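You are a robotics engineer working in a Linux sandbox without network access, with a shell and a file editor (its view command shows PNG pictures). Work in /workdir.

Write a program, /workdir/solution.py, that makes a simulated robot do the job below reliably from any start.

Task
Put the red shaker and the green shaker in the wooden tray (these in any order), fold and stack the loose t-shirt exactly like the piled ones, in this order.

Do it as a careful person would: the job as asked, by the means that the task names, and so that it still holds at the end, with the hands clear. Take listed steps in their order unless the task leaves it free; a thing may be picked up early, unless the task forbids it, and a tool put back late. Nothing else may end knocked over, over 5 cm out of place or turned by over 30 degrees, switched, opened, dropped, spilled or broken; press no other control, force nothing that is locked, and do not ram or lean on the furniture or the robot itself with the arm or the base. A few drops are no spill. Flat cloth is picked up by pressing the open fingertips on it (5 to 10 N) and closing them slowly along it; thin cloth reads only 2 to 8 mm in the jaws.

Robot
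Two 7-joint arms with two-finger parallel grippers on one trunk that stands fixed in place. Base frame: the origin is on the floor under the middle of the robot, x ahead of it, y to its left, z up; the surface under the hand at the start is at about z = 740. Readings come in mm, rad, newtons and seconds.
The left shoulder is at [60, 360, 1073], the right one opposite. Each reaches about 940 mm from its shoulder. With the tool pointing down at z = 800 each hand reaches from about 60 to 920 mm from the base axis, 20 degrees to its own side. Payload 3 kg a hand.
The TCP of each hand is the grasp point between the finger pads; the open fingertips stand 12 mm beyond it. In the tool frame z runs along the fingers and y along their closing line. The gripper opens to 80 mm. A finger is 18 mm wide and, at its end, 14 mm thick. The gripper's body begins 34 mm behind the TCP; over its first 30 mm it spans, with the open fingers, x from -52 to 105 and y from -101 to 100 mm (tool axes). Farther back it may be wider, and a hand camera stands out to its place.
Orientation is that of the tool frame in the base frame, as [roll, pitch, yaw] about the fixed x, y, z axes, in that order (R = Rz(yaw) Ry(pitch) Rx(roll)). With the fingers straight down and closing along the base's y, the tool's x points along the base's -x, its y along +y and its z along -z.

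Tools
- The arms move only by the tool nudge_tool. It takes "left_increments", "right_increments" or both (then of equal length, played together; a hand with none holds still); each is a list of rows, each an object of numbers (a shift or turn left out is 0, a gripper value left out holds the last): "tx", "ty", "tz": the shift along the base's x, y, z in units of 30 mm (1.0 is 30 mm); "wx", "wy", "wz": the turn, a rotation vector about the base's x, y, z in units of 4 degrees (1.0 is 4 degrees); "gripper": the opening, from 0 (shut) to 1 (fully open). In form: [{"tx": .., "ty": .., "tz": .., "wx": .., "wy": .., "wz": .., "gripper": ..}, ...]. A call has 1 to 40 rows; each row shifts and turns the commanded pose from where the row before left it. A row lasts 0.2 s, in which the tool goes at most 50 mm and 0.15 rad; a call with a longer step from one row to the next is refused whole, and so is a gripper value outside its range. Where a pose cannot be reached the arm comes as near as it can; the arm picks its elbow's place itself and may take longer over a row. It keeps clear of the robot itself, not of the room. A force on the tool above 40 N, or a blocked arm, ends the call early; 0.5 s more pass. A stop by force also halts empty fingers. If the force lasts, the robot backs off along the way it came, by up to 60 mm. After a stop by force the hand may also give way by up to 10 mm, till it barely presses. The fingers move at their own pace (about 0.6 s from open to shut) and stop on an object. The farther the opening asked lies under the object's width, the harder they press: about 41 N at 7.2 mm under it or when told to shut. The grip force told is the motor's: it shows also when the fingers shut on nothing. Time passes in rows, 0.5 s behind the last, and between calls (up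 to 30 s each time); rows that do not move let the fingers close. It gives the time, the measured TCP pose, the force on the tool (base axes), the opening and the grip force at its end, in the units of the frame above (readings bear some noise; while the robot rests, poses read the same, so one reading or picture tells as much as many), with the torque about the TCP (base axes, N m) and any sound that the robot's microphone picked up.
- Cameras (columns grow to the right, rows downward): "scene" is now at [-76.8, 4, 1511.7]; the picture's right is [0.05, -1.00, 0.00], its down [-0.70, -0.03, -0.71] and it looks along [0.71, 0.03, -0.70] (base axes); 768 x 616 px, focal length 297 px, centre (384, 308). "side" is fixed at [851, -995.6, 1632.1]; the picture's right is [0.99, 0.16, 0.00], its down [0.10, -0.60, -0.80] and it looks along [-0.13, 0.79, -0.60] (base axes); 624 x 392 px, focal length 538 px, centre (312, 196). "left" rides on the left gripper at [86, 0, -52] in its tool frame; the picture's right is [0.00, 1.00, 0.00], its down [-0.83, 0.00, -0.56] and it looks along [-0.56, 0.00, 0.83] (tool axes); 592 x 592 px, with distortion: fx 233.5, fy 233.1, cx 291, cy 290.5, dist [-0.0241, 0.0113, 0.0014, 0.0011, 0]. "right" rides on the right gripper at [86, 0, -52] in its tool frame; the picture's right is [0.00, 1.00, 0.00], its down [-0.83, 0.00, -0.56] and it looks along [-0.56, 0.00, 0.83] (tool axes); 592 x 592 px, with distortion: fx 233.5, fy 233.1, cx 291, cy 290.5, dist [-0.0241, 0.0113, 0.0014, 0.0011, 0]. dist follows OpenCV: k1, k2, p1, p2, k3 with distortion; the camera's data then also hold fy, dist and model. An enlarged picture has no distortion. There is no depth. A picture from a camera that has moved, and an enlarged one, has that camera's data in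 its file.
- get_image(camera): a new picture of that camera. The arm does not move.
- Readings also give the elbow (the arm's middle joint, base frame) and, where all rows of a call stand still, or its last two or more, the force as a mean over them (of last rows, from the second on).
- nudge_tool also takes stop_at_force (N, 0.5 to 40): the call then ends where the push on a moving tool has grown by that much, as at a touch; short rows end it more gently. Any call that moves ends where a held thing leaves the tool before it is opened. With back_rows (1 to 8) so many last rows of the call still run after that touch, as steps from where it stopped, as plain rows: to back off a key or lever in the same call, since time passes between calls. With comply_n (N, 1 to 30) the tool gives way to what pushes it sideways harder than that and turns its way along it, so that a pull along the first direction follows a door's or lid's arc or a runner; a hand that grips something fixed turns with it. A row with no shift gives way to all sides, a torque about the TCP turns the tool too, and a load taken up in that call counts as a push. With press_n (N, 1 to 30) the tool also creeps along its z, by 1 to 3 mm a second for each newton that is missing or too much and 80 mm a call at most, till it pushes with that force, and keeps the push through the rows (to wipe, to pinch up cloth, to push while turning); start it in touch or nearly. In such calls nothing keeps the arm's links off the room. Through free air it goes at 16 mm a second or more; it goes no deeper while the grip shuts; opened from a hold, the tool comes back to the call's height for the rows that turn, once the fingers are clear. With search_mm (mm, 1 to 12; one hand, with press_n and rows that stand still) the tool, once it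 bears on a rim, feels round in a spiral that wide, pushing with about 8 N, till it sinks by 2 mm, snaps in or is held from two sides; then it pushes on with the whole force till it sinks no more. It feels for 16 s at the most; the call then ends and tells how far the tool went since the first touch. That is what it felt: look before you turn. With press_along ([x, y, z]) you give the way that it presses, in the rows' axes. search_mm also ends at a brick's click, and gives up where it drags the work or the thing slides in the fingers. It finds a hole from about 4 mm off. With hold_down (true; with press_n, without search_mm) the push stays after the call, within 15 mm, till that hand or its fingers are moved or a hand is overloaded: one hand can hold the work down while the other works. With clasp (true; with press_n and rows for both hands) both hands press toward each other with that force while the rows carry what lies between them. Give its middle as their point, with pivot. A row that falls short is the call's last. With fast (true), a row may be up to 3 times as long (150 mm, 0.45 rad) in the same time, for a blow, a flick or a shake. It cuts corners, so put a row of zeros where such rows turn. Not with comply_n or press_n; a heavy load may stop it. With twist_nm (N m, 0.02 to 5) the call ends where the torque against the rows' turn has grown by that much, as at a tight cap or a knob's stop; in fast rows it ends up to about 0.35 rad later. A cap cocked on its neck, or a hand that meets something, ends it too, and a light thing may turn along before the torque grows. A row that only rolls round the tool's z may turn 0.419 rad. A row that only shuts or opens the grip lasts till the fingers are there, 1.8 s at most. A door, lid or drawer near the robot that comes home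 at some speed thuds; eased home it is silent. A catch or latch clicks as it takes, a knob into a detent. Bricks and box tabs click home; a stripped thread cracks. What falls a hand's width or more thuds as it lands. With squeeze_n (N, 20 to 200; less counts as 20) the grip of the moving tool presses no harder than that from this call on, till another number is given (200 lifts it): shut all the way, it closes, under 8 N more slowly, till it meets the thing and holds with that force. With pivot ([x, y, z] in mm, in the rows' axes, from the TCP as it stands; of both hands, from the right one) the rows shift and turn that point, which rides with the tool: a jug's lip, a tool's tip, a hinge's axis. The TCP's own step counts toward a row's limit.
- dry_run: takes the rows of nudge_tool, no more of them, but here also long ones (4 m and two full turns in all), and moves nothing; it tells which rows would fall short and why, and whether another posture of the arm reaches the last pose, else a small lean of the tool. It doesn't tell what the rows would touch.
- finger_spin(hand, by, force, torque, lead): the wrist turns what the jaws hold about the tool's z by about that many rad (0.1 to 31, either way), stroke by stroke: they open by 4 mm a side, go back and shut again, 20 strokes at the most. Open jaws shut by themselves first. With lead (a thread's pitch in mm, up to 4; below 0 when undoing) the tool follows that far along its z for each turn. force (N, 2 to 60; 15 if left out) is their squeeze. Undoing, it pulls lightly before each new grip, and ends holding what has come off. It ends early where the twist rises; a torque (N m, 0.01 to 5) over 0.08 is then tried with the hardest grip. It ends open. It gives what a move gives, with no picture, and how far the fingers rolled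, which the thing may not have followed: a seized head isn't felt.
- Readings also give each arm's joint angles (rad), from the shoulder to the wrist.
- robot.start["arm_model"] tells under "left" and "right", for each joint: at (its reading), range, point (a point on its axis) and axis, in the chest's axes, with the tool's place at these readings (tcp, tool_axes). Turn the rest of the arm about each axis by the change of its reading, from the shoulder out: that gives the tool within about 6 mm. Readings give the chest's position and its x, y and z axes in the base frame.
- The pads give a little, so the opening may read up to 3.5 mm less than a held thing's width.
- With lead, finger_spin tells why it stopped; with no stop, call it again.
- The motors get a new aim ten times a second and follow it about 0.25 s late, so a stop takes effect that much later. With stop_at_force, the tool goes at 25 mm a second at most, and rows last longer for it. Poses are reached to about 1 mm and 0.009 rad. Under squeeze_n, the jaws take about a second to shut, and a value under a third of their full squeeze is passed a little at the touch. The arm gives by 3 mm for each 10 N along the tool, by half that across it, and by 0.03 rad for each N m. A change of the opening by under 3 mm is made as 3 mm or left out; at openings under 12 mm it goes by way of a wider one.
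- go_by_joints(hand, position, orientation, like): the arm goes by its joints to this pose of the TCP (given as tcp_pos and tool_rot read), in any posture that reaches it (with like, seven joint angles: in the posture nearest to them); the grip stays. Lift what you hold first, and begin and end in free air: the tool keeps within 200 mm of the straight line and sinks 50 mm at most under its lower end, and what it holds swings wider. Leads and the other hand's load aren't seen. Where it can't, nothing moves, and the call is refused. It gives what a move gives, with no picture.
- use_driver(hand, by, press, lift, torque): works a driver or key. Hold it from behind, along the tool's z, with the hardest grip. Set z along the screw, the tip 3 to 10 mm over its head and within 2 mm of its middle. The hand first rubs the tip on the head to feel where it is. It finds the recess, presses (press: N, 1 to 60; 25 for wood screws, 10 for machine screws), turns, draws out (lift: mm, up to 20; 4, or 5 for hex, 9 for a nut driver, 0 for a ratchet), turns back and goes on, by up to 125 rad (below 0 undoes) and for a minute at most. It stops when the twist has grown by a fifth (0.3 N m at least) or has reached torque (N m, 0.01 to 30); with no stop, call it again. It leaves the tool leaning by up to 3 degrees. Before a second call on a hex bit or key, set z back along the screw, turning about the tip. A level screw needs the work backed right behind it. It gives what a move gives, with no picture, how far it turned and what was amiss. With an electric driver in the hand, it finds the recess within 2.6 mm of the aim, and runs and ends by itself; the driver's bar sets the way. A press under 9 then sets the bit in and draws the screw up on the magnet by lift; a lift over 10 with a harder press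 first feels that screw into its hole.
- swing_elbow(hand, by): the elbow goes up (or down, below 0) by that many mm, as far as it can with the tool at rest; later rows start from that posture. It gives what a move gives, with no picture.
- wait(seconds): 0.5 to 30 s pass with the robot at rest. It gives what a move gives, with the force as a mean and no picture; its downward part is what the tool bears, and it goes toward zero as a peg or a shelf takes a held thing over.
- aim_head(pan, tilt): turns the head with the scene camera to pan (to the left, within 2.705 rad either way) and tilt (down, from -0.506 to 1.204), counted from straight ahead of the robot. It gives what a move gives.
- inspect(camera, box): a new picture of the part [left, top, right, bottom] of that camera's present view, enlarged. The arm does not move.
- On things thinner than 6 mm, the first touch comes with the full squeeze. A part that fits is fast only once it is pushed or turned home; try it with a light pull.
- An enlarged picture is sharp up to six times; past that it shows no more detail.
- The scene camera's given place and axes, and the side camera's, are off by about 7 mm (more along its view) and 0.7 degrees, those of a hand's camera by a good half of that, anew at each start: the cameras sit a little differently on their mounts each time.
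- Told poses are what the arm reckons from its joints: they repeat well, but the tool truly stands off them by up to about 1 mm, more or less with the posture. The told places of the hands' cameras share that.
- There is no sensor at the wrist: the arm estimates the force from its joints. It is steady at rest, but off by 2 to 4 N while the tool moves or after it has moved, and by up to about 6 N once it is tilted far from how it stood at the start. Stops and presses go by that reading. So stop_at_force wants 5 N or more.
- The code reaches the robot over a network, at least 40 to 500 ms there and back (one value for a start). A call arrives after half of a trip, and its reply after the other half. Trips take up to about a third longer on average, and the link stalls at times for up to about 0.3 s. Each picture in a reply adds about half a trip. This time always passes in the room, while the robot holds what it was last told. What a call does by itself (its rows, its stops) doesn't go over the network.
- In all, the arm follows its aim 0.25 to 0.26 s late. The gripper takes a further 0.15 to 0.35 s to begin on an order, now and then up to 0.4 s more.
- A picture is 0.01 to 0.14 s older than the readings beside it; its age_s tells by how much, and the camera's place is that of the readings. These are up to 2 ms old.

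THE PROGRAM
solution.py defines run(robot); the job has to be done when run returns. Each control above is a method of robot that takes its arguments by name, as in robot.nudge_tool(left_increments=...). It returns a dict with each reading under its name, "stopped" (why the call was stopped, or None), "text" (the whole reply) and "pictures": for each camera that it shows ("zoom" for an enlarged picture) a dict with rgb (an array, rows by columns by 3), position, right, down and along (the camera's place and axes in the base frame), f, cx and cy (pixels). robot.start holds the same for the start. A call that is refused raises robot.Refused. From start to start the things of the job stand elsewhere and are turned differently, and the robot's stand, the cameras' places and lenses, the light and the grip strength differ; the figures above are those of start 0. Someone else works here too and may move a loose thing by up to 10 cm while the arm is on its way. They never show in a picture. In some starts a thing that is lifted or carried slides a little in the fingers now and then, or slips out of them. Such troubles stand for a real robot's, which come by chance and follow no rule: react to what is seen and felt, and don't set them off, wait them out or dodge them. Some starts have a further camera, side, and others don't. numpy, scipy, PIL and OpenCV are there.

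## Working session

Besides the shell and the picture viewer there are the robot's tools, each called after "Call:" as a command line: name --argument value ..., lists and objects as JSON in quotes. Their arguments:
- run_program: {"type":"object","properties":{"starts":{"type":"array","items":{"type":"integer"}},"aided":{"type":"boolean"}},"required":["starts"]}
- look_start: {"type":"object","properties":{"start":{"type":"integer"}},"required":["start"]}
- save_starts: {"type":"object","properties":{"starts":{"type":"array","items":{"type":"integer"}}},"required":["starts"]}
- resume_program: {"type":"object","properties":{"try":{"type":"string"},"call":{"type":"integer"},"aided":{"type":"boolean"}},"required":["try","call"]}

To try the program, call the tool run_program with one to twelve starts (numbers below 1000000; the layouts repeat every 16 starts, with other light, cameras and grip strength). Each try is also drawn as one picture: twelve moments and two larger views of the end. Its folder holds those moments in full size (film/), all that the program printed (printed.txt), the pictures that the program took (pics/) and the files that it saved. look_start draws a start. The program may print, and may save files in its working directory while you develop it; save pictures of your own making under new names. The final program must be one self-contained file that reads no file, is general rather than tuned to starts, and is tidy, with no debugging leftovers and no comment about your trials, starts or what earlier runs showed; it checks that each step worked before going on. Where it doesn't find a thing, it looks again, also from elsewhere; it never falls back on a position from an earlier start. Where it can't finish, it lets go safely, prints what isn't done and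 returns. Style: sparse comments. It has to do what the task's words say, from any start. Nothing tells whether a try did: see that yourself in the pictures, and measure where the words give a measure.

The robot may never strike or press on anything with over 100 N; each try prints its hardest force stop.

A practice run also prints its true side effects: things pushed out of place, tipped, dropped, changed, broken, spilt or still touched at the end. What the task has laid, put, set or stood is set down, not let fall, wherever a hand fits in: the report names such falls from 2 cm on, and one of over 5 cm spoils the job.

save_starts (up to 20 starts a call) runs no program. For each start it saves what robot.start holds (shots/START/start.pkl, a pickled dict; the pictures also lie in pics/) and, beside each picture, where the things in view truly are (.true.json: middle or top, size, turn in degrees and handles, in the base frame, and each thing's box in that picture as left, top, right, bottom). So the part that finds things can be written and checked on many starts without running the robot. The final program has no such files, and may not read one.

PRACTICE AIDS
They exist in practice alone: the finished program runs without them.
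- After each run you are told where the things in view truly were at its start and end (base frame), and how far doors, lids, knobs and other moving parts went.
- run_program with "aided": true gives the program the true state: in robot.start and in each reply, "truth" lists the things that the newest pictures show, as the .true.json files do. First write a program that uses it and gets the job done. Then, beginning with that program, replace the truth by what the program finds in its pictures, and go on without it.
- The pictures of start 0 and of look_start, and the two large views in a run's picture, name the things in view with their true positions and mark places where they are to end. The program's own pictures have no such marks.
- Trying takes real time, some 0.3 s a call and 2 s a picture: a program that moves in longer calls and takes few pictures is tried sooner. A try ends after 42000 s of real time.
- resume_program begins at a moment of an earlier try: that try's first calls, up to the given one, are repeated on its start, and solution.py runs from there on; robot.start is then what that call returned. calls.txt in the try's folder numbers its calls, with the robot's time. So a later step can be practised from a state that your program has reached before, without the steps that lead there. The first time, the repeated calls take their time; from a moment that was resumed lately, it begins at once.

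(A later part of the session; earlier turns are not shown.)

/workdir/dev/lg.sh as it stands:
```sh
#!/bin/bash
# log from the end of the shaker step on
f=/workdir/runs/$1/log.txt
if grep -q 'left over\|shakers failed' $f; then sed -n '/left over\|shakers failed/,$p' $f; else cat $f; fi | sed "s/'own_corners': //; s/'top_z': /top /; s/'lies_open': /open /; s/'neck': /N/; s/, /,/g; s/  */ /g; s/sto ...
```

View /workdir/tmp/m.png

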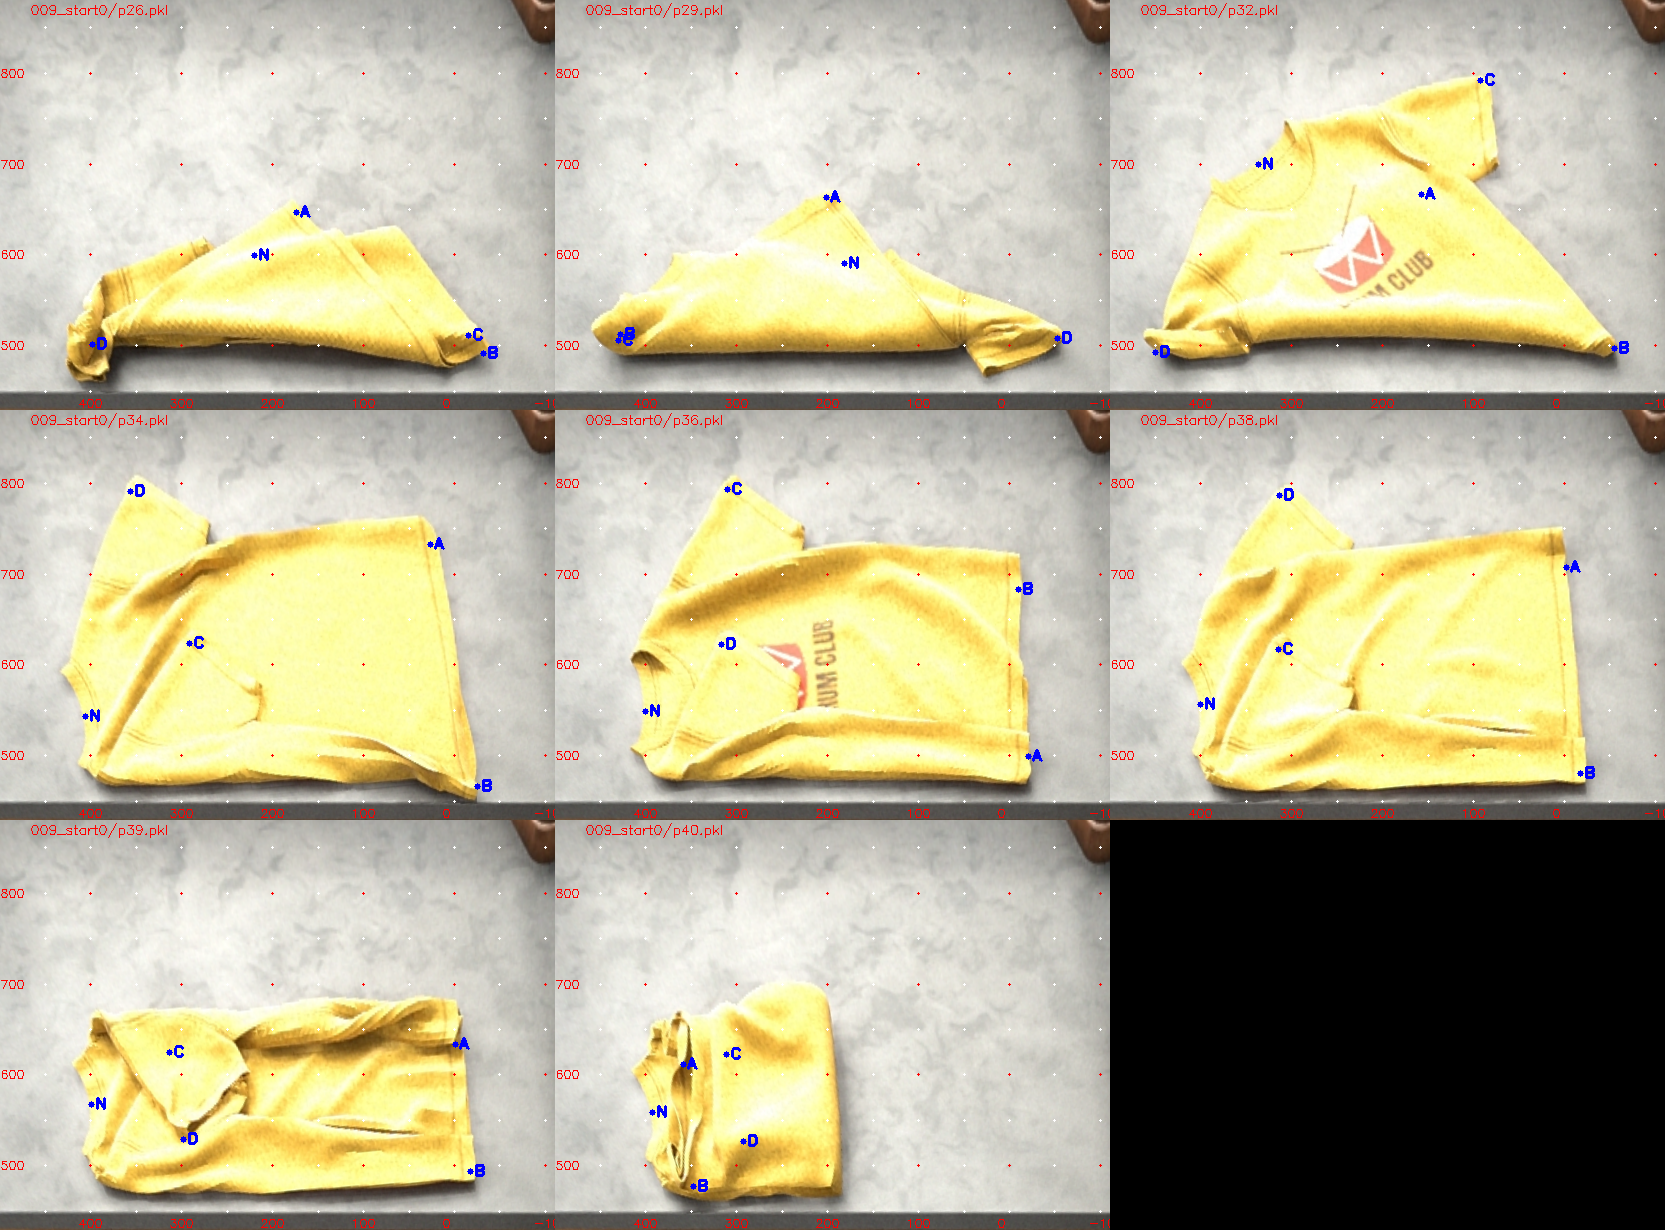

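```bash
cd /workdir && for s in 3 4; do echo == $s; dev/lg.sh 009_start$s 175 | grep -v 'down \|touchdown\|File\|~~\|step.run\|raise' | sed 's/array//g; s/np.float64//g'; done
```

```text
== 3
[101.2|369] left over []
[101.2|369] variant {'rounds': 6}
[101.2|371] p23 scene {top 813,[[611,-33,741],[582,28,741],[563,65,745],[653,-103,741]],open 0.24,N[603,90,741]}
[104.5|381] p24 right {top 813,[[611,-33,741],[582,28,741],[563,65,745],[653,-103,741]],open 0.24,N[603,90,741]}
[104.5|381] pile [ 539.95 -404.24] 0.018966729081536106 [97.64 89.04] 36.0 room -313.6253788726834 283.96998927360255 size 183.08508602941666 219.28485340132275
[107.5|389] p25 scene {top 813,[[611,-33,741],[582,28,741],[563,65,745],[653,-103,741]],open 0.24,N[603,90,741]}
[107.5|390] fit any score 298 origin [691.17 30.25] angle 187 matched 0.18 area 38
[113.7|408] p26 left {top 813,[[611,-33,741],[582,28,741],[563,65,745],[653,-103,741]],open 0.24,N[603,90,741]}
[113.7|408] tips [([ 679.49,-131.3 ]),([ 600.37,-129.93]),([505.36,-66.4 ]),([487.46, 17.21]),([567.08,108.1 ]),([636.17, 83.61])]
[121.5|574] shut l[ 665. -116. 754.] o5.4 f30 F[ 3.9 -0.4 6.1] dz [(2.1)]
[128.6|851] p27 scene {top 966,[[589,38,742],[541,-130,741],[533,-92,741],[572,135,934]],open 0.28,N[500,89,754]}
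[128.6|851] ends [([ 551.19,-129.01]),([512.82,-87.55])]
[137.1|1128] shut r[ 553. -129. 755.] o5.0 f30 F[-0.6 1.5 7.4] dz [(2.1)]
[143.0|1335] taut 449.34227213717384 283.2124940863659 [566.57 153.97 202.4 ] l[ 546. 220. 1137.] o4.8 f30 F[ 2.8 -3.3 0.9] r[ 545. -248. 1138.] o5.0 f30 F[0.7 3. 0.5]
[153.5|1667] p28 scene {top 788,[[601,-55,747],[451,-243,742],[734,-133,746],[467,98,773]],open 0.6,N[640,109,742]}
[153.5|1668] fit any score 701 origin [ 336.08 -178.92] angle 44 matched 0.42 area 87
[153.5|1668] side 1 [0.83 0. 0. 0. ]
[153.5|1668] side -1 [1. 0.93 0.01 0.28]
[166.0|1869] shut l[678. 23. 755.] o5.0 f4 F[-0.2 0.2 7.1] r[ 453. -247. 757.] o2.8 f30 F[-1.3 1.3 7. ] dz [(2.5),(4.4)]
[169.8|1965] p29 scene {top 1125,[[787,-194,886],[845,-201,1093],[897,107,971],[793,128,791]],open 0.22,N[834,200,1019]}
[169.8|1965] print share 0.016118640904137137
[173.3|2046] laid l[432. 170. 759.] o2.2 f30 F[ 1.7 -0.2 5.9] r[ 431. -189. 760.] o2.8 f30 F[0.8 0.4 1.6]
[179.2|2139] p30 scene {top 781,[[631,-203,742],[454,-207,758],[584,110,754],[737,132,745]],open 0.66,N[508,200,742]}
[179.2|2139] fit any score 726 origin [ 518.14 -207.16] angle 93 matched 0.44 area 99
[179.2|2139] side 1 [0.03 0. 0.43 0. ]
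[179.2|2139] side -1 [0.97 0.9 0.73 0.2 ]
[190.6|2317] shut l[590. 180. 756.] o4.4 f5 F[ 2.4 -0.4 6.9] r[ 622. -191. 755.] o3.2 f30 F[-0.6 -0.6 6.9] dz [(2.7),(2.3)]
[194.0|2392] p31 scene {top 1121,[[832,-201,1109],[801,-157,819],[785,178,788],[844,129,975]],open 0.17,N[836,223,1041]}
[194.0|2392] print share 0.0
[197.5|2466] laid l[432. 192. 758.] o4.6 f6 F[2.4 1. 3.6] r[ 432. -189. 759.] o3.0 f30 F[ 0.9 -0.5 1.1]
[203.8|2542] p32 scene {top 764,[[424,-202,754],[711,-159,742],[748,181,747],[566,127,747]],open 0.8,N[492,229,742]}
[203.8|2542] fit any score 1133 origin [ 577.87 -180.01] angle 101 matched 0.69 area 120
[203.8|2542] side 1 [0.39 0. 0.97 0.74]
[203.8|2542] side -1 [0.99 0.96 0.85 0.97]
[211.0|2679] shut l[595. 209. 757.] o2.8 f30 F[2.2 0. 7.1] r[ 667. -157. 755.] o2.2 f30 F[ 0.4 -0.6 6.9] dz [(3.7),(2.6)]
[214.6|2907] p33 scene {top 1108,[[837,-150,845],[819,-185,1032],[865,142,963],[755,152,786]],open 0.21,N[813,223,1013]}
[214.6|2907] print share 0.01521147978398805
[218.0|3081] laid l[432. 196. 760.] o2.6 f30 F[0.7 1.1 4.2] r[ 432. -188. 759.] o2.2 f30 F[ 0.1 -0.5 0.5]
[224.3|3155] p34 scene {top 777,[[676,-163,743],[491,-183,744],[571,135,757],[738,151,742]],open 0.75,N[503,234,742]}
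[224.3|3155] fit one side score 1134 origin [ 526.62 -181.52] angle 94 matched 0.82 area 114
[224.3|3155] near crease [99.85 87.24] matched 0.8213559961450854 beyond 29.10369627310861
[232.0|3261] shut l[740. 139. 755.] o2.0 f30 F[0.4 1.6 7.4] r[ 678. -150. 754.] o2.8 f30 F[-0.1 0.4 5.5] dz [(2.3),(1.5)]
[232.0|3261] flaps {'left': (125.30709183661327),'right': (36.613420661224296)}
[236.0|3394] folded l[494. 123. 765.] o2.0 f30 F[2.6 0. 2.1] r[ 608. -155. 759.] o2.8 f30 F[ 0.3 -0.7 -0.5]
[241.7|3483] p35 scene {top 777,[[603,-170,751],[508,-183,745],[577,135,752],[487,138,759]],open 0.56,N[508,233,742]}
[241.7|3483] fit strip score 834 origin [ 528.66 -187.82] angle 92 matched 0.75 area 85
[241.7|3483] hem {'left': (8.350849687308592),'right': (-5.272105658703819)} matched 0.7466738051598627 beyond 32.06084759746005
[241.7|3483] edges -110.66775682871004 91.06512372099118
[251.6|3618] shut l[ 626. -159. 760.] o2.2 f30 F[-1. 1.4 7.6] r[ 449. -181. 756.] o2.8 f30 F[-0.7 -0.2 6.9] dz [(6.4),(2.4)]
[251.6|3618] flaps {'left': (167.36429691136865),'right': (180.98725225738107)} pull 4
[255.7|3745] left told [623.43 -28.65 891.79 -2.63 -0.33 -0.3 ] off [-1.23 -0.85 -2.69 -0. -0. 0. ] []
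[255.7|3745] right told [445.42 -42.93 902.65 0.11 0.33 0.3 ] off [ 1.18 -19.07 -19.65 -0. 0.03 0.01] ['ow 9 (row 9: joint 7 at its end (1 is at the shoulder); short by 25.0 m
[256.6|3773] left told [622.57 -20.71 898.76 -2.63 -0.33 -0.3 ] off [ 0.03 0.11 -0.56 0. -0. -0. ] []
[256.6|3773] right told [445.75 -43.42 901.78 0.11 0.34 0.3 ] off [ 1.25 -17.28 -16.08 -0. 0.02 0.01] ['ow 1 (row 1: joint 7 at its end (1 is at the shoulder); short by 24.0 m
[257.9|3810] left told [622.53 -7.9 911.63 -2.63 -0.33 -0.3 ] off [ 0.27 0.3 0.37 0. -0. 0. ] []
[257.9|3810] right told [445.68 -33.73 912.09 0.11 0.34 0.3 ] off [ 0.12 -21.37 -21.79 0.01 0.01 0.02] ['ow 1 (row 1: joint 7 at its end (1 is at the shoulder); short by 30.0 
[258.8|3835] left told [622.36 7.8 911.99 -2.63 -0.33 -0.3 ] off [ 0.24 -0.2 -0.59 0. -0. 0. ] []
[258.8|3835] right told [444.79 -20.98 907.28 0.11 0.34 0.31] off [ 0.41 -31.02 -16.48 0. 0.02 0.01] ['ow 1 (row 1: joint 7 at its end (1 is at the shoulder); short by 35.0 mm
[259.8|3861] left told [621.99 24.61 905.16 -2.63 -0.33 -0.3 ] off [-0.79 0.29 0.04 -0. 0. -0. ] []
[259.8|3861] right told [444.2 -9.48 900.42 0.11 0.34 0.31] off [ 1. -37.12 -8.12 0. 0.03 0.02] ['ow 1 (row 1: joint 7 at its end (1 is at the shoulder); short by 38.0 mm and 
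[260.5|3886] left told [621.08 36.6 898.75 -2.63 -0.33 -0.3 ] off [ 0.32 0.2 0.25 -0. 0. -0. ] []
[260.5|3886] right told [444.34 -13.42 893.48 0.11 0.36 0.32] off [ 0.26 -25.18 -2.28 0. 0.01 0.01] ['ow 1 (row 1: joint 7 at its end (1 is at the shoulder); short by 25.0 mm 
[261.4|3914] left told [621.04 50.67 890.26 -2.63 -0.33 -0.3 ] off [-0.24 -0.27 0.84 -0. 0. -0. ] []
[261.4|3914] right told [443.75 -1.45 888.01 0.11 0.36 0.32] off [ 0.65 -25.75 1.09 0. 0.02 0.02] ['ow 1 (row 1: joint 7 at its end (1 is at the shoulder); short by 25.0 mm an
[263.0|3967] left told [620.46 65.87 880.64 -2.63 -0.33 -0.3 ] off [ 0.84 0.63 -0.54 -0. -0. 0.01] []
[263.0|3967] right told [443.42 12.78 881.87 0.11 0.36 0.32] off [-1.02 -9.48 1.73 0.01 0.01 0. ] ['ow 1 (row 1: joint 3 at its end (1 is at the shoulder); short by 10.0 mm an
[263.9|3995] left told [620.65 81.46 867.43 -2.63 -0.33 -0.28] off [-0.35 -0.66 -0.23 0. 0. 0. ] []
[263.9|3995] right told [441.93 38.71 871.83 0.12 0.36 0.3 ] off [ 0.47 -20.51 5.47 -0. 0.01 0.01] ['ow 1 (row 1: joint 3 at its end (1 is at the shoulder); short by 21.0 mm a
[266.1|4075] folded l[618. 170. 772.] o2.2 f30 F[0.9 0.4 1.3] r[439. 177. 772.] o2.2 f30 F[ 0.5 -0.8 0.6]
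[277.6|4328] posture right [-2.45 1.34 2.23 2.43 -0.9 1.79 0.14] [-0.25 -0.67 -0.41 2.52 -0.26 1.26 -0.49]
[283.8|4348] p36 scene {top 789,[[600,193,773],[503,206,746],[581,135,747],[492,129,758]],open 0.3,N[504,226,742]}
[283.8|4348] fit packet score 431 origin [ 554.91 -190.44] angle 97 matched 0.75 area 46
[283.8|4348] fold edge {'left': (213.90584532019753),'right': (215.25000507825345)} matched 0.7517729693922726 beyond 62.42056302180548
[283.8|4348] edges -146.27209242019586 93.62748303450934
[283.8|4350] p37 scene {top 789,[[600,193,773],[503,206,746],[581,135,747],[492,129,758]],open 0.3,N[504,226,742]}
[283.8|4351] fit any score 421 origin [594.78 28.8 ] angle 96 matched 0.26 area 46
[289.9|4372] p38 left {top 789,[[600,193,773],[503,206,746],[581,135,747],[492,129,758]],open 0.3,N[504,226,742]}
[289.9|4372] tips [([440.34, 23.26]),([636.91, 34.37]),([635.06,190.27]),([455.64,224.35]),([588.35,229.54]),([551.05,243.67])]
[303.9|4664] shut l[456. 38. 759.] o6.2 f13 F[3.1 2.4 7.1] dz [(6.4)]
[309.9|4864] p39 scene {top 967,[[544,65,742],[588,183,781],[565,104,799],[581,-40,741]],open 0.18,N[570,177,742]}
[309.9|4864] ends [([586.76,-26.78]),([613.99, 11.25])]
[318.5|5113] shut r[587. -26. 755.] o3.8 f30 F[-0.2 -0.7 8.2] dz [(2.6)]
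[323.7|5241] taut 337.9492857955953 181.13924037622286 [566.57 153.97 202.4 ] l[ 545. 161. 1141.] o5.2 f31 F[ 1.1 -3.2 0.3] r[ 546. -192. 1139.] o3.6 f30 F[ 0.1 3.9 -0.1]
[333.9|5409] p40 scene {top 778,[[690,26,744],[615,206,742],[600,125,759],[443,-156,749]],open 0.49,N[565,22,742]}
[333.9|5409] fit any score 646 origin [656.59 117.85] angle 202 matched 0.39 area 69
[333.9|5409] side 1 [0. 0. 1. 0.99]
[333.9|5409] side -1 [0. 0. 0.98 0.87]
[340.3|5427] p41 left {top 778,[[690,26,744],[615,206,742],[600,125,759],[443,-156,749]],open 0.49,N[565,22,742]}
[340.3|5427] tips [([ 450.64,-156.4 ]),([711.85,-24.83]),([596.7 ,243.48]),([439.6 , 44.19]),([446.17,158.02]),([455.86, 96.91])]
[342.5|5433] left told [ 454.81 -134.8 862.3 -4.04 -0. 0. ] off [19.29 33. 30.6 0.1 0. -0. ] ['w 6 (row 6: joint 1 at its end (1 is at the shoulder); short by 48.0 mm and 0.08
[343.3|5435] left told [ 464.45 -118.3 858.85 -3.99 0. -0. ] off [10.45 16. 32.05 0.05 0. -0. ] ['w 1 (row 1: joint 1 at its end (1 is at the shoulder); short by 37.0 mm and 0
[344.0|5436] left told [ 468.2 -113.13 856.37 -3.97 0. -0. ] off [ 6.7 11.03 31.33 0.03 0. -0. ] ['w 1 (row 1: joint 1 at its end (1 is at the shoulder); short by 34.0 mm and 
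[344.8|5438] left told [ 469.88 -110.27 852.85 -3.97 0. -0. ] off [ 5.22 7.77 30.95 0.02 -0. -0. ] ['w 1 (row 1: joint 1 at its end (1 is at the shoulder); short by 32.0 mm an
[345.8|5441] left told [ 469.98 -110.47 850.9 -3.97 0. -0. ] off [ 2.72 7.27 22.1 0.02 0. -0. ] ['w 1 (row 1: joint 1 at its end (1 is at the shoulder); short by 23.0 mm and 0
[346.6|5443] left told [ 466.26 -114.91 828.08 -3.98 0. -0. ] off [ 7.14 11.71 41.72 0.03 0. -0. ] ['w 1 (row 1: joint 1 at its end (1 is at the shoulder); short by 44.0 mm an
[347.3|5445] left told [ 467.2 -113.73 829.3 -3.98 0. -0. ] off [ 6.3 10.33 36.5 0.03 0. -0. ] ['w 1 (row 1: joint 1 at its end (1 is at the shoulder); short by 39.0 mm and 0.
[347.3|5445] Traceback (most recent call last):
<run_path>.Trouble: the t-shirt could not be folded

[353.7|5464] p42 scene {top 778,[[690,26,744],[615,206,742],[600,125,759],[443,-156,749]],open 0.49,N[565,22,742]}
[356.2|5472] p43 right {top 778,[[690,26,744],[615,206,742],[600,125,759],[443,-156,749]],open 0.49,N[565,22,742]}
== 4
[127.3|376] left over []
[127.3|376] variant {'rounds': 6}
[127.3|379] p22 scene {top 813,[[599,-180,741],[555,-129,741],[527,-98,745],[659,-236,741]],open 0.24,N[558,-63,741]}
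[132.0|390] p23 right {top 813,[[599,-180,741],[555,-129,741],[527,-98,745],[659,-236,741]],open 0.24,N[558,-63,741]}
[132.0|390] pile [ 500.5 -554.83] -0.007828965002497057 [97.46 89.34] 36.0 room -464.94723165930554 167.2867175607537 size 183.68301146358354 218.91525909229972
[135.7|402] p24 scene {top 813,[[599,-180,741],[555,-129,741],[527,-98,745],[659,-236,741]],open 0.24,N[558,-63,741]}
[135.7|402] fit any score 301 origin [ 338.79 -372.14] angle 57 matched 0.18 area 37
[143.5|424] p25 left {top 813,[[599,-180,741],[555,-129,741],[527,-98,745],[659,-236,741]],open 0.24,N[558,-63,741]}
[143.5|424] tips [([ 689.22,-257.22]),([ 613.98,-279.64]),([ 525.87,-260.48]),([ 466.1 ,-170.71]),([520.04,-56.21]),([614.24,-75.93])]
[152.6|624] shut l[ 672. -242. 757.] o4.5 f43 F[-0.3 -0.1 6.7] dz [(3.8)]
[160.6|969] p26 scene {top 934,[[534,-102,742],[477,-253,742],[445,-221,741],[510,19,906]],open 0.31,N[424,-38,753]}
[160.6|970] ends [([ 467.36,-252.4 ])]
[169.2|1229] shut r[ 468. -252. 755.] o4.6 f43 F[-0.7 0.9 4.8] dz [(2.6)]
[175.9|1461] taut 434.8844353198278 293.6457355505184 [516.32 37.29 167.77] l[ 496. 78. 1137.] o4.0 f43 F[ 0.3 -4. -1. ] r[ 495. -375. 1140.] o4.6 f43 F[-0.7 5.3 0.4]
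[187.7|1740] p27 scene {top 776,[[541,-146,748],[370,-287,749],[660,-224,742],[418,90,751]],open 0.59,N[578,20,742]}
[187.7|1741] fit any score 663 origin [ 272.38 -265.79] angle 44 matched 0.40 area 84
[187.7|1741] side 1 [0.76 0.01 0. 0. ]
[187.7|1741] side -1 [1. 0.98 0. 0. ]
[194.7|1758] left told [616.5 -66.05 862.2 -2.41 -0. -0. ] off [ 0.8 15.25 7.8 0. 0. -0. ] ['w 20 (row 20: joint 1 at its end (1 is at the shoulder); short by 15.0 mm and 0.0 
[194.7|1758] right told [ 362.95 -292.18 862.5 0.73 0. 0. ] off [-1.65 -1.22 -0.4 -0.01 -0. 0. ] []
[196.7|1765] left told [616.9 -58.42 845.85 -2.41 0. -0. ] off [ 0.3 6.82 16.45 0.01 0. -0. ] ['w 1 (row 1: joint 1 at its end (1 is at the shoulder); short by 18.0 mm and 0.0
[196.7|1765] right told [ 362.13 -292.79 842.05 0.73 -0. 0. ] off [ 0.37 -0.01 -0.65 -0. -0. 0. ] []
[197.8|1768] left told [616.85 -58.82 821.75 -2.41 0. -0. ] off [-0.05 7.02 35.65 0. 0. -0. ] ['w 1 (row 1: joint 1 at its end (1 is at the shoulder); short by 36.0 mm and 0.0
[197.8|1768] right told [ 362.73 -292.49 811.45 0.73 -0. 0. ] off [-0.23 -0.51 0.65 0. 0. -0. ] []
[199.0|1772] left told [616.65 -58.92 813.3 -2.41 0. -0. ] off [ 0.55 7.72 38.3 0. 0. -0. ] ['w 1 (row 1: joint 1 at its end (1 is at the shoulder); short by 39.0 mm and 0.0 r
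[199.0|1772] right told [ 362.73 -292.59 790.8 0.73 0. 0. ] off [-0.13 0.89 -0.2 0. 0. -0. ] []
[200.2|1782] left told [616.85 -58.62 804.4 -2.41 0. -0. ] off [-0.35 7.42 35.6 0. 0. -0. ] ['w 1 (row 1: joint 1,2 at its end (1 is at the shoulder); short by 36.0 mm and 0.0
[200.2|1782] right told [ 362.78 -291.94 774.05 0.73 0. -0. ] off [-0.98 -0.86 0.15 -0. -0. 0. ] []
[206.1|1825] p28 scene {top 776,[[541,-146,748],[370,-287,748],[660,-224,742],[418,90,751]],open 0.59,N[578,20,742]}
[206.1|1825] fit any score 664 origin [ 273.86 -268.58] angle 44 matched 0.40 area 84
[206.1|1825] side 1 [0.85 0.01 0. 0. ]
[206.1|1825] side -1 [1. 0.97 0. 0. ]
[215.3|1853] p29 left {top 776,[[541,-146,748],[370,-287,748],[660,-224,742],[418,90,751]],open 0.59,N[578,20,742]}
[215.3|1853] tips [([ 358.57,-293.16]),([ 658.94,-235.63]),([ 564.8 ,-246.15]),([396.13,113.3 ]),([620.91,-12.6 ]),([547.92, 65.31])]
[225.4|1995] shut l[509. 48. 755.] o3.5 f43 F[-0.9 0.2 7.4] dz [(2.9)]
[233.0|2228] p30 scene {top 928,[[478,-231,751],[509,-222,742],[461,-65,744],[470,-40,802]],open 0.25,N[473,62,877]}
[233.0|2229] ends [([ 558.45,-239.63]),([ 487.22,-210.21]),([473.8 ,-51.19])]
[242.2|2465] shut r[ 560. -239. 756.] o4.5 f32 F[-1.8 -1.2 9. ] dz [(3.2)]
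[248.2|2637] taut 355.94171704422257 279.9425071967863 [516.32 37.29 167.77] l[ 495. 38. 1141.] o3.5 f43 F[ 0.9 -4.8 -1.7] r[ 496. -333. 1140.] o4.5 f31 F[-1.1 2.7 -0.7]
[260.2|2883] p31 scene {top 780,[[428,-342,743],[561,-333,742],[676,-22,744],[476,-67,741]],open 0.62,N[438,73,742]}
[260.2|2884] fit any score 886 origin [ 444.67 -338.15] angle 91 matched 0.50 area 91
[260.2|2884] side 1 [0. 0. 0.14 0. ]
[260.2|2884] side -1 [0.99 1. 0.84 0.43]
[273.6|3093] shut l[529. 48. 754.] o3.7 f7 F[-0.9 -1. 6.7] r[ 560. -322. 755.] o3.8 f12 F[-1.4 -1. 6.6] dz [(2.2),(2.3)]
[278.0|3208] left told [ 780.5 69.45 1122.8 -1.57 0.14 -0.06] off [-25.2 -0.25 -20.1 0.01 -0.02 0.01] ['w 12 (row 12: joint 1 at its end (1 is at the shoulder); short by 28.0 
[278.0|3208] right told [ 782.16 -306.71 1122.34 1.58 0. 0. ] off [-0.96 -0.49 -4.04 0. 0. 0.01] []
[279.3|3235] left told [ 780.5 69.45 1122.8 -1.57 0.14 -0.06] off [-24.9 0.45 -18.8 0.01 -0.02 0.01] ['w 1 (row 1: joint 1 at its end (1 is at the shoulder); short by 31.0 mm 
[279.3|3235] right told [ 782.16 -306.71 1122.34 1.58 0. 0. ] off [-0.96 -0.69 0.56 -0.01 0. -0. ] []
[280.5|3258] left told [ 780.5 69.45 1122.8 -1.57 0.14 -0.06] off [-23.5 0.75 -18.3 0.01 -0.02 0.01] ['w 1 (row 1: joint 1 at its end (1 is at the shoulder); short by 30.0 mm 
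[280.5|3258] right told [ 782.16 -306.71 1122.34 1.58 0. 0. ] off [0.64 0.21 0.16 0. 0. 0. ] []
[280.5|3269] p32 scene {top 1125,[[762,-291,826],[782,-308,1115],[805,-3,966],[729,18,789]],open 0.15,N[748,99,1018]}
[280.5|3269] print share 0.013872360681377717
[286.0|3402] laid l[382. 68. 761.] o3.4 f5 F[ 0.4 -1. -0.8] r[ 383. -307. 761.] o3.8 f11 F[-0.6 -0.3 0.8]
[292.7|3494] p33 scene {top 768,[[649,-284,742],[376,-310,750],[522,8,754],[673,22,741]],open 0.77,N[446,107,742]}
[292.7|3494] fit any score 1029 origin [ 520.2 -306.14] angle 100 matched 0.62 area 116
[292.7|3494] side 1 [0.37 0. 0.91 0.37]
[292.7|3494] side -1 [1. 0.42 1. 1. ]
[305.8|3706] shut l[539. 85. 756.] o3.8 f7 F[-0.3 -1.8 7. ] r[ 609. -274. 755.] o4.3 f8 F[-1.4 0.4 6.7] dz [(2.9),(2.7)]
[310.1|3815] left told [ 766.05 67.83 1107.58 -1.58 0.09 -0.04] off [-16.55 4.47 -14.38 0.01 -0.01 0.01] ['w 12 (row 12: joint 1 at its end (1 is at the shoulder); short by 21
[310.1|3815] right told [ 767.16 -306.71 1107.34 1.57 0. 0. ] off [-1.76 0.21 -3.54 -0. -0.01 0. ] []
[312.1|3852] left told [ 766.05 67.83 1107.58 -1.58 0.09 -0.04] off [-16.35 4.07 -13.78 0.01 -0.01 0.01] ['w 1 (row 1: joint 1 at its end (1 is at the shoulder); short by 21.0
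[312.1|3852] right told [ 767.16 -306.71 1107.34 1.57 0. 0. ] off [ 0.14 -0.69 -0.74 -0. 0. -0. ] []
[313.2|3877] left told [ 766.05 67.83 1107.58 -1.58 0.09 -0.04] off [-16.15 5.07 -12.78 0.01 -0.01 0. ] ['w 1 (row 1: joint 1 at its end (1 is at the shoulder); short by 21.0 
[313.2|3877] right told [ 767.16 -306.71 1107.34 1.57 0. 0. ] off [ 0.94 0.51 -0.14 -0. 0. -0. ] []
[313.2|3889] p34 scene {top 1105,[[783,-321,1077],[768,-313,868],[710,-17,771],[766,11,960]],open 0.17,N[747,98,1001]}
[313.2|3889] print share 0.0
[318.3|4014] laid l[382. 67. 762.] o3.8 f7 F[ 0.8 -1.1 1.3] r[ 382. -307. 762.] o4.2 f8 F[-1.2 -0.4 1.8]
[325.2|4100] p35 scene {top 771,[[403,-324,746],[598,-311,743],[691,1,742],[508,15,751]],open 0.73,N[453,100,742]}
[325.2|4100] fit any score 1001 origin [ 471.9 -319.8] angle 93 matched 0.61 area 110
[325.2|4100] side 1 [0.35 0. 0.5 0. ]
[325.2|4100] side -1 [1. 0.95 1. 1. ]
[338.1|4332] shut l[547. 70. 755.] o3.4 f6 F[-0.2 -1.3 7. ] r[ 563. -299. 755.] o4.5 f12 F[-1.9 1. 7.2] dz [(2.1),(2.4)]
[342.1|4442] left told [ 766.61 68.83 1107.33 -1.57 0.05 -0.02] off [-29.71 1.67 -22.63 0.01 -0.01 0.01] ['w 11 (row 11: joint 1 at its end (1 is at the shoulder); short by 35
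[342.1|4442] right told [ 767.16 -306.71 1107.34 1.58 0. 0. ] off [-1.86 -0.39 -1.34 0. -0. -0. ] []
[343.3|4465] left told [ 766.61 68.83 1107.33 -1.57 0.05 -0.02] off [-29.61 1.57 -22.73 0.01 -0.01 0.01] ['w 1 (row 1: joint 1 at its end (1 is at the shoulder); short by 37.0
[343.3|4465] right told [ 767.16 -306.71 1107.34 1.58 0. 0. ] off [ 0.34 -0.19 -0.24 0. -0. -0. ] []
[344.5|4481] left told [ 766.61 68.83 1107.33 -1.57 0.05 -0.02] off [-29.61 1.57 -22.73 0.01 -0.01 0.01] ['w 1 (row 1: joint 1 at its end (1 is at the shoulder); short by 37.0
[344.5|4481] right told [ 767.16 -306.71 1107.34 1.58 0. 0. ] off [ 0.34 0.01 -0.24 0. -0. -0. ] []
[344.5|4490] p36 scene {top 1107,[[758,-324,870],[783,-319,1075],[776,7,941],[700,-21,774]],open 0.17,N[734,95,988]}
[344.5|4490] print share 0.015827813638217385
[349.2|4581] laid l[382. 69. 761.] o3.4 f5 F[ 0.8 -0.5 0.6] r[ 382. -306. 761.] o4.5 f12 F[-1.1 0.9 0.7]
[356.2|4662] p37 scene {top 765,[[596,-314,742],[408,-318,748],[521,12,753],[673,1,744]],open 0.71,N[456,102,742]}
[356.2|4662] fit one side score 1301 origin [ 470.85 -320.65] angle 92 matched 0.91 area 109
[356.2|4662] near crease [95.42 91.14] matched 0.913041060047861 beyond 6.7029687068143975
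[362.2|4677] left told [681.38 -8. 780.2 -1.54 0. -0. ] off [-0.48 1.7 10.5 -0. 0.01 -0.01] ['w 19 (row 19: joint 1,2 at its end (1 is at the shoulder); short by 10.0 mm and 0
[362.2|4677] right told [ 617.44 -298.75 780.5 1.6 -0. 0. ] off [-1.24 1.95 -0.5 -0. 0.01 0. ] []
[363.4|4681] left told [681.38 -8. 768.2 -1.54 0. -0. ] off [-0.88 1.5 19.4 -0. 0.01 -0.01] ['w 1 (row 1: joint 1,2 at its end (1 is at the shoulder); short by 20.0 mm and 0.0
[363.4|4681] right told [ 617.44 -298.75 768.5 1.6 -0. 0. ] off [ 0.26 -0.65 0.1 -0. 0.01 0. ] []
[364.6|4691] left told [681.38 -8. 756.2 -1.54 0. -0. ] off [-0.78 1.3 29.4 -0. 0.01 -0.01] ['w 1 (row 1: joint 1,2 at its end (1 is at the shoulder); short by 29.0 mm and 0.0
[364.6|4691] right told [ 617.44 -298.75 756.5 1.6 -0. 0. ] off [-0.04 0.65 0.5 -0. -0.01 -0. ] []
[366.2|4730] left told [680.6 -6.7 785.6 -1.54 0.01 -0.01] off [-0.4 0.3 -7.5 0. 0. 0. ] ['w 3 (row 3: joint 1,2 at its end (1 is at the shoulder); short by 0.0 mm and 0.0 rad
[366.2|4730] right told [ 617.4 -298.1 757. 1.6 -0.01 -0. ] off [ 0.4 -0.3 -2.8 -0. -0. -0. ] []
[368.9|4795] left told [680.6 -6.7 785.6 -1.54 0.01 -0.01] off [-0.7 0.5 -5.9 0. 0. 0. ] ['w 3 (row 3: joint 1,2 at its end (1 is at the shoulder); short by 0.0 mm and 0.0 rad
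[368.9|4795] right told [ 617.4 -298.1 757. 1.6 -0.01 -0. ] off [ 0.1 -0.5 -2.5 0.01 0.01 -0.01] []
[368.9|4795] shut l[680. -6. 780.] o0.0 f30 F[ 0.3 0.7 -0.3] r[ 618. -299. 754.] o2.4 f43 F[-1.3 -1.3 7.7] dz [(27.5),(2.0)]
[371.9|4879] Traceback (most recent call last):
<run_path>.Trouble: the t-shirt could not be folded

[377.4|4897] p38 scene {top 765,[[607,-312,742],[421,-322,748],[523,9,753],[673,1,744]],open 0.71,N[456,99,742]}
[380.3|4907] p39 right {top 765,[[607,-312,742],[421,-322,748],[523,9,753],[673,1,744]],open 0.71,N[456,99,742]}
```

```bash
cd /workdir && for s in 5 6 15; do echo == $s; dev/lg.sh 009_start$s 150 | grep -v 'down \|touchdown\|File\|~~\|step.run\|raise\|tips\|ends\|left {\|side -\?1' | sed 's/array//g; s/np.float64//g'; done
```

```text
== 5
[110.9|386] left over []
[110.9|386] variant {'rounds': 6,'drag': 60}
[110.9|388] p22 scene {top 813,[[707,261,741],[689,325,741],[678,365,745],[737,183,741]],open 0.24,N[721,383,741]}
[115.4|399] p23 right {top 813,[[707,261,741],[689,325,741],[678,365,745],[737,183,741]],open 0.24,N[721,383,741]}
[115.4|399] pile [ 595.24 -137.38] -0.017973762052344838 [98.13 89.2 ] 35.0 room -46.76441517212294 652.4596780540571 size 183.40731167744633 220.2699
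[118.9|410] p24 scene {top 813,[[707,261,741],[689,325,741],[678,365,745],[737,183,741]],open 0.24,N[721,383,741]}
[118.9|410] fit any score 314 origin [639.92 169.22] angle 87 matched 0.19 area 39
[132.7|614] shut l[746. 180. 756.] o7.1 f21 F[ 1.3 -0.3 7.5] dz [(3.6)]
[139.5|883] p26 scene {top 902,[[630,335,742],[574,124,742],[581,190,741],[615,469,882]],open 0.3,N[601,421,755]}
[147.7|1138] shut r[586. 144. 755.] o3.9 f34 F[1.9 0.1 6.4] dz [(2.5)]
[153.9|1338] taut 442.7123598333036 340.37945432111394 [615.43 483.24 140. ] l[ 596. 527. 1139.] o6.9 f20 F[ 1. -2.1 1.3] r[ 594. 66. 1137.] o3.9 f34 
[166.9|1567] p27 scene {top 781,[[659,279,761],[489,58,742],[769,193,742],[495,466,754]],open 0.58,N[681,438,742]}
[166.9|1568] fit any score 853 origin [375.77 152.61] angle 44 matched 0.52 area 85
[179.5|1756] shut l[716. 356. 754.] o3.9 f9 F[0.8 0.2 6.3] r[499. 74. 755.] o4.8 f9 F[ 0.4 -0.7 6.2] dz [(2.2),(3.2)]
[183.6|1947] p28 scene {top 1126,[[833,227,912],[870,70,1098],[902,370,964],[834,405,800]],open 0.18,N[869,475,1033]}
[183.6|1947] print share 0.011139633737854005
[187.3|2110] laid l[481. 440. 757.] o3.7 f8 F[0.9 0. 2.3] r[480. 79. 758.] o4.6 f8 F[ 0.9 -0.8 3.6]
[194.7|2192] p29 scene {top 780,[[658,218,742],[470,68,748],[625,363,753],[777,389,743]],open 0.61,N[550,474,742]}
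[194.7|2192] fit any score 594 origin [606.38 63.81] angle 99 matched 0.36 area 91
[210.3|2394] shut l[474. 103. 759.] o7.1 f20 F[1.8 0.8 8. ] dz [(6.6)]
[217.5|2609] p31 scene {top 905,[[678,375,742],[617,497,866],[623,306,745],[567,241,741]],open 0.27,N[565,193,752]}
[225.8|2879] shut r[662. 166. 756.] o4.4 f34 F[-0.2 -1. 6.5] dz [(2.9)]
[231.2|3041] taut 413.59680457679053 319.1858457414767 [615.43 483.24 140. ] l[ 595. 514. 1140.] o6.4 f18 F[-0.5 -2.7 -0.1] r[ 594. 83. 1138.] o4.4 f3
[242.6|3309] p32 scene {top 779,[[706,412,742],[515,543,742],[691,358,741],[606,100,745]],open 0.49,N[560,139,742]}
[242.6|3309] fit any score 627 origin [598.88 492.19] angle 241 matched 0.32 area 69
[263.6|3686] shut l[511. 120. 756.] o7.1 f17 F[0.2 0.3 7.1] dz [(4.3)]
[269.8|3888] p34 scene {top 903,[[614,248,762],[671,228,742],[570,317,749],[614,447,815]],open 0.24,N[620,449,847]}
[278.4|4171] shut r[638. 236. 760.] o5.1 f24 F[ 1.8 -1.1 5.3] dz [(6.3)]
[284.6|4380] taut 356.42499537741463 243.48188846428155 [615.43 483.24 140. ] l[ 594. 485. 1141.] o6.7 f14 F[ 1. -3.1 0.2] r[ 594. 113. 1139.] o5.1 f2
[296.0|4595] p35 scene {top 782,[[501,162,768],[514,100,742],[742,345,744],[504,441,742]],open 0.44,N[521,434,746]}
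[296.0|4596] fit any score 546 origin [408.09 138.67] angle 69 matched 0.33 area 66
[313.1|4795] shut l[508. 124. 759.] o5.3 f34 F[1.7 0.4 8.3] dz [(6.6)]
[319.4|4986] p37 scene {top 905,[[661,478,827],[593,472,873],[573,221,766],[632,295,741]],open 0.25,N[638,246,742]}
[328.7|5221] shut r[645. 209. 757.] o7.4 f25 F[ 0.5 -1.3 7.3] dz [(3.7)]
[334.4|5365] taut 355.04088330687534 273.1657117275835 [615.43 483.24 140. ] l[ 595. 482. 1140.] o5.1 f34 F[-0.2 -1.9 0.3] r[ 594. 112. 1138.] o7.1 f2
[346.0|5599] posture left [ 1.48 0.88 -2.41 2.5 0.55 1.41 -1.24] [-0.37 -0.65 -0.3 2.53 -0.19 1.25 -0.56]
[351.5|5616] p38 scene {top 796,[[586,472,742],[471,461,742],[711,247,749],[612,147,763]],open 0.4,N[516,153,757]}
[351.5|5617] fit any score 543 origin [429.62 512.62] angle 279 matched 0.32 area 57
[369.4|5926] shut l[496. 117. 763.] o6.7 f16 F[ 0.2 -1. 7.1] dz [(10.7)]
[376.6|6135] p40 scene {top 898,[[604,257,743],[523,160,742],[665,305,741],[635,497,752]],open 0.29,N[609,474,838]}
[388.5|6439] shut r[523. 180. 755.] o8.5 f4 F[1.8 0.3 6.9] dz [(2.6)]
[394.4|6579] taut 440.28496219619666 316.8782295501121 [615.43 483.24 140. ] l[ 596. 527. 1140.] o5.1 f34 F[ 1.3 -4.7 1.2] r[ 594. 68. 1138.] o4.1 f27
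[401.2|6741] Traceback (most recent call last):
<run_path>.Trouble: the t-shirt could not be folded

[405.6|6763] p41 scene {top 793,[[691,258,742],[441,135,741],[687,313,759],[623,546,753]],open 0.5,N[539,508,748]}
[409.2|6774] p42 right {top 793,[[691,258,742],[441,135,741],[687,313,759],[623,546,753]],open 0.5,N[539,508,748]}
== 6
[330.6|1237] left over []
[330.6|1237] variant {'rounds': 6,'opening': 24}
[330.6|1239] p33 scene {top 811,[[740,190,741],[706,248,741],[684,284,745],[788,123,741]],open 0.24,N[722,312,741]}
[335.1|1251] p34 right {top 811,[[740,190,741],[706,248,741],[684,284,745],[788,123,741]],open 0.24,N[722,312,741]}
[335.1|1251] pile [ 594.74 -158.18] 0.07494817950438862 [99.28 89.35] 33.0 room -62.66903543322104 586.4616707302683 size 183.70898315554234 222.55542
[339.0|1264] p35 scene {top 811,[[740,190,741],[706,248,741],[684,284,745],[788,123,741]],open 0.24,N[722,312,741]}
[339.0|1264] fit any score 303 origin [699.91 78.44] angle 102 matched 0.18 area 39
[353.2|1466] shut l[802. 116. 755.] o4.8 f44 F[0.1 2.5 6.8] dz [(2.8)]
[360.2|1714] p37 scene {top 913,[[629,327,742],[601,98,743],[574,151,741],[617,434,888]],open 0.28,N[591,336,741]}
[368.1|1973] shut r[602. 113. 755.] o4.6 f44 F[0.7 0.8 6.3] dz [(2.2)]
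[373.1|2161] taut 420.77963973979587 343.5957359151268 [615.36 456.46 150.87] l[ 595. 481. 1138.] o4.6 f43 F[-0.2 1.5 0.8] r[ 595. 43. 1139.] o4.6 f44
[384.9|2444] p38 scene {top 783,[[679,249,757],[501,42,742],[783,149,746],[503,445,755]],open 0.61,N[699,397,742]}
[384.9|2445] fit any score 763 origin [380.37 124.94] angle 41 matched 0.46 area 87
[393.1|2540] shut l[734. 308. 755.] o1.9 f44 F[0.1 0.9 6.6] r[503. 51. 758.] o1.9 f44 F[-0.8 0.7 6.9] dz [(2.5),(5.1)]
[397.1|2647] p39 scene {top 1123,[[828,77,874],[897,70,1119],[940,356,973],[851,368,795]],open 0.22,N[882,446,1026]}
[397.1|2647] print share 0.013593026575822552
[400.7|2741] laid l[476. 412. 758.] o1.9 f44 F[0.7 1.5 1.6] r[478. 63. 760.] o1.9 f44 F[1. 0.3 4.6]
[408.4|2829] p40 scene {top 782,[[699,69,742],[483,65,771],[622,352,763],[777,363,741]],open 0.61,N[559,444,742]}
[408.4|2829] fit any score 576 origin [595.29 25.37] angle 97 matched 0.35 area 93
[425.2|3092] shut l[490. 75. 758.] o7.2 f19 F[0.5 2.8 7.4] dz [(6.1)]
[432.4|3332] p42 scene {top 916,[[679,324,763],[615,450,912],[615,250,754],[549,269,741]],open 0.25,N[590,155,753]}
[444.2|3736] shut r[622. 148. 754.] o6.5 f6 F[-1. -0.2 7. ] dz [(1.6)]
[449.4|3911] taut 406.77504234237773 309.0375866815555 [615.36 456.46 150.87] l[ 594. 474. 1140.] o7.0 f18 F[ 1. -2. -0.7] r[ 594. 50. 1139.] o6.0 f5 
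[460.4|4232] p43 scene {top 1132,[[447,-544,741],[394,-485,749],[275,-543,850],[338,-641,932]],open 0.15,N[304,-575,1063]}
[460.4|4232] Traceback (most recent call last):
 shape = self.cloth.look()
 return self.silhouette(self.covered(picture,level),self.grid.sample(picture,picture.colour('red'),level) > 0.5)
<run_path>.Trouble: the loose t-shirt is not in sight

[460.4|4238] p44 scene {top 1132,[[447,-544,742],[395,-486,748],[277,-502,853],[323,-626,926]],open 0.15,N[299,-563,1062]}
[463.9|4319] p45 right {top 1051,[[596,-374,749],[557,-287,742],[592,-138,783],[578,-215,868]],open 0.25,N[619,-97,974]}
== 15
[123.9|382] left over []
[123.9|382] variant {'rounds': 6,'speed': 120}
[123.9|385] p23 scene {top 813,[[558,26,741],[521,82,741],[497,116,745],[610,-38,741]],open 0.24,N[533,146,741]}
[127.5|394] p24 right {top 813,[[558,26,741],[521,82,741],[497,116,745],[610,-38,741]],open 0.24,N[533,146,741]}
[127.5|394] pile [ 447.32 -401.61] 0.09098362824717532 [98.6 89.92] 34.0 room -304.32981453764046 350.8673470078843 size 184.83512259486858 221.198584
[130.3|402] p25 scene {top 813,[[558,26,741],[521,82,741],[497,116,745],[610,-38,741]],open 0.24,N[533,146,741]}
[130.3|403] fit any score 302 origin [ 279.58 -128.41] angle 50 matched 0.18 area 37
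[146.8|622] shut l[620. -45. 754.] o6.6 f23 F[-0.6 -0.2 7.4] dz [(1.6)]
[154.7|958] p27 scene {top 909,[[472,98,742],[460,-126,742],[430,-104,741],[465,208,881]],open 0.32,N[398,90,749]}
[164.2|1261] shut r[ 473. -120. 754.] o4.9 f36 F[-2.3 1.9 6.6] dz [(2.2)]
[170.2|1470] taut 437.4811568453057 340.55267306208464 [466.64 220.87 144.8 ] l[ 446. 251. 1138.] o6.1 f20 F[-0.5 -3.2 -0.2] r[ 447. -205. 1140.] o4.7
[181.9|1750] p28 scene {top 778,[[502,27,751],[339,-173,742],[621,-83,742],[361,236,754]],open 0.6,N[547,168,742]}
[181.9|1750] fit any score 708 origin [ 231.15 -106.81] angle 42 matched 0.43 area 88
[191.5|1841] shut l[584. 82. 755.] o2.1 f37 F[ 0. -1.1 5.8] r[ 331. -157. 757.] o4.1 f36 F[ 0. -0.4 6.5] dz [(2.5),(5.1)]
[195.8|1957] p29 scene {top 1123,[[732,-133,883],[735,-129,1104],[761,177,956],[683,176,795]],open 0.18,N[725,257,1019]}
[195.8|1957] print share 0.006247917360879707
[201.8|2105] laid l[332. 228. 759.] o2.1 f37 F[ 0.8 -1.2 1.5] r[ 333. -123. 761.] o4.0 f37 F[ 3. -2. 4.3]
[211.1|2274] posture left [ 1.39 0.94 -2.35 2.49 0.62 1.45 -1.3 ] [-0.14 -0.71 -0.48 2.52 -0.32 1.28 -0.43]
[217.3|2295] p30 scene {top 775,[[536,-148,742],[316,-135,759],[484,167,753],[639,175,741]],open 0.68,N[415,260,742]}
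[217.3|2295] fit any score 712 origin [ 437.26 -152.26] angle 95 matched 0.43 area 101
[229.7|2490] shut l[498. 239. 755.] o4.1 f6 F[ 0.1 -1.5 6.6] r[ 530. -132. 754.] o2.8 f37 F[-1. -0.2 6.7] dz [(2.3),(2.2)]
[233.4|2595] p31 scene {top 1122,[[732,-138,1110],[706,-96,822],[684,234,788],[745,185,974]],open 0.16,N[732,286,1039]}
[233.4|2595] print share 0.0
[239.4|2739] laid l[332. 253. 759.] o4.2 f7 F[ 1. -1.9 0.9] r[ 332. -124. 758.] o2.8 f37 F[0.5 1. 1.7]
[248.6|2885] posture left [ 1.31 1. -2.31 2.48 0.68 1.5 -1.36] [-0.14 -0.71 -0.48 2.52 -0.32 1.28 -0.43]
[253.3|2901] p32 scene {top 770,[[322,-139,750],[612,-97,743],[639,247,748],[466,184,752]],open 0.79,N[395,290,742]}
[253.3|2901] fit any score 1019 origin [ 473.8 -119.27] angle 100 matched 0.62 area 117
[273.2|3085] shut l[340. 251. 758.] o4.0 f36 F[-0.8 -1.8 6.8] dz [(4.4)]
[280.5|3352] p34 scene {top 910,[[421,-88,755],[500,-140,742],[435,80,748],[524,152,820]],open 0.34,N[476,215,847]}
[289.1|3672] shut r[ 507. -129. 754.] o3.7 f37 F[ 1. -1.2 7.1] dz [(2.0)]
[295.4|3900] taut 462.75464856248425 352.36215466916855 [466.64 220.87 144.8 ] l[ 446. 265. 1140.] o3.6 f38 F[-1.3 -2.8 -1.6] r[ 446. -217. 1139.] o3.
[307.2|4147] p35 scene {top 779,[[550,-57,742],[345,-219,749],[558,27,747],[376,115,778]],open 0.47,N[393,212,750]}
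[307.2|4147] fit any score 494 origin [ 480.16 -112.82] angle 128 matched 0.28 area 68
[324.3|4334] shut l[ 358. -206. 756.] o4.7 f37 F[0.1 0.9 7. ] dz [(3.1)]
[332.7|4575] p37 scene {top 905,[[465,120,742],[465,234,891],[522,-13,747],[484,-209,748]],open 0.38,N[442,-89,742]}
[340.2|4804] shut r[ 495. -192. 754.] o3.1 f37 F[-2. -2.6 7.8] dz [(2.2)]
[345.2|4979] taut 465.6992611568309 413.4588304148563 [466.64 220.87 144.8 ] l[ 445. 266. 1138.] o4.2 f37 F[ 1.1 0.8 -1.7] r[ 447. -219. 1140.] o3.1 f
[358.6|5201] posture left [ 1.5 0.87 -2.42 2.5 0.54 1.4 -1.23] [-0.14 -0.71 -0.48 2.52 -0.32 1.28 -0.43]
[364.5|5218] p38 scene {top 767,[[549,83,756],[341,276,753],[630,155,745],[352,-221,755]],open 0.6,N[555,-95,748]}
[364.5|5218] fit any score 889 origin [232.5 167.09] angle 321 matched 0.54 area 89
[381.4|5349] shut l[578. -21. 755.] o4.1 f37 F[ 2.5 -1.7 6.3] dz [(2.6)]
[389.1|5553] p40 scene {top 896,[[486,-153,754],[393,-47,743],[440,197,741],[484,-1,741]],open 0.32,N[474,226,829]}
[397.7|5823] shut r[ 489. -133. 755.] o3.5 f29 F[-0.3 -2.1 5.3] dz [(2.4)]
[403.8|5972] taut 461.8455764228058 354.4710223514387 [466.64 220.87 144.8 ] l[ 445. 264. 1138.] o3.9 f38 F[ 1. -3. -2.8] r[ 446. -217. 1140.] o3.5 f2
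[413.2|6191] Traceback (most recent call last):
<run_path>.Trouble: the t-shirt could not be folded

[416.9|6201] posture left [ 1.53 0.84 -2.44 2.5 0.52 1.38 -1.21] [-0.14 -0.71 -0.48 2.52 -0.32 1.28 -0.43]
[421.9|6218] p41 scene {top 767,[[357,-214,761],[576,-62,742],[493,273,746],[558,33,745]],open 0.57,N[404,243,747]}
[424.8|6228] p42 right {top 767,[[357,-214,761],[576,-62,742],[493,273,746],[558,33,745]],open 0.57,N[404,243,747]}
```

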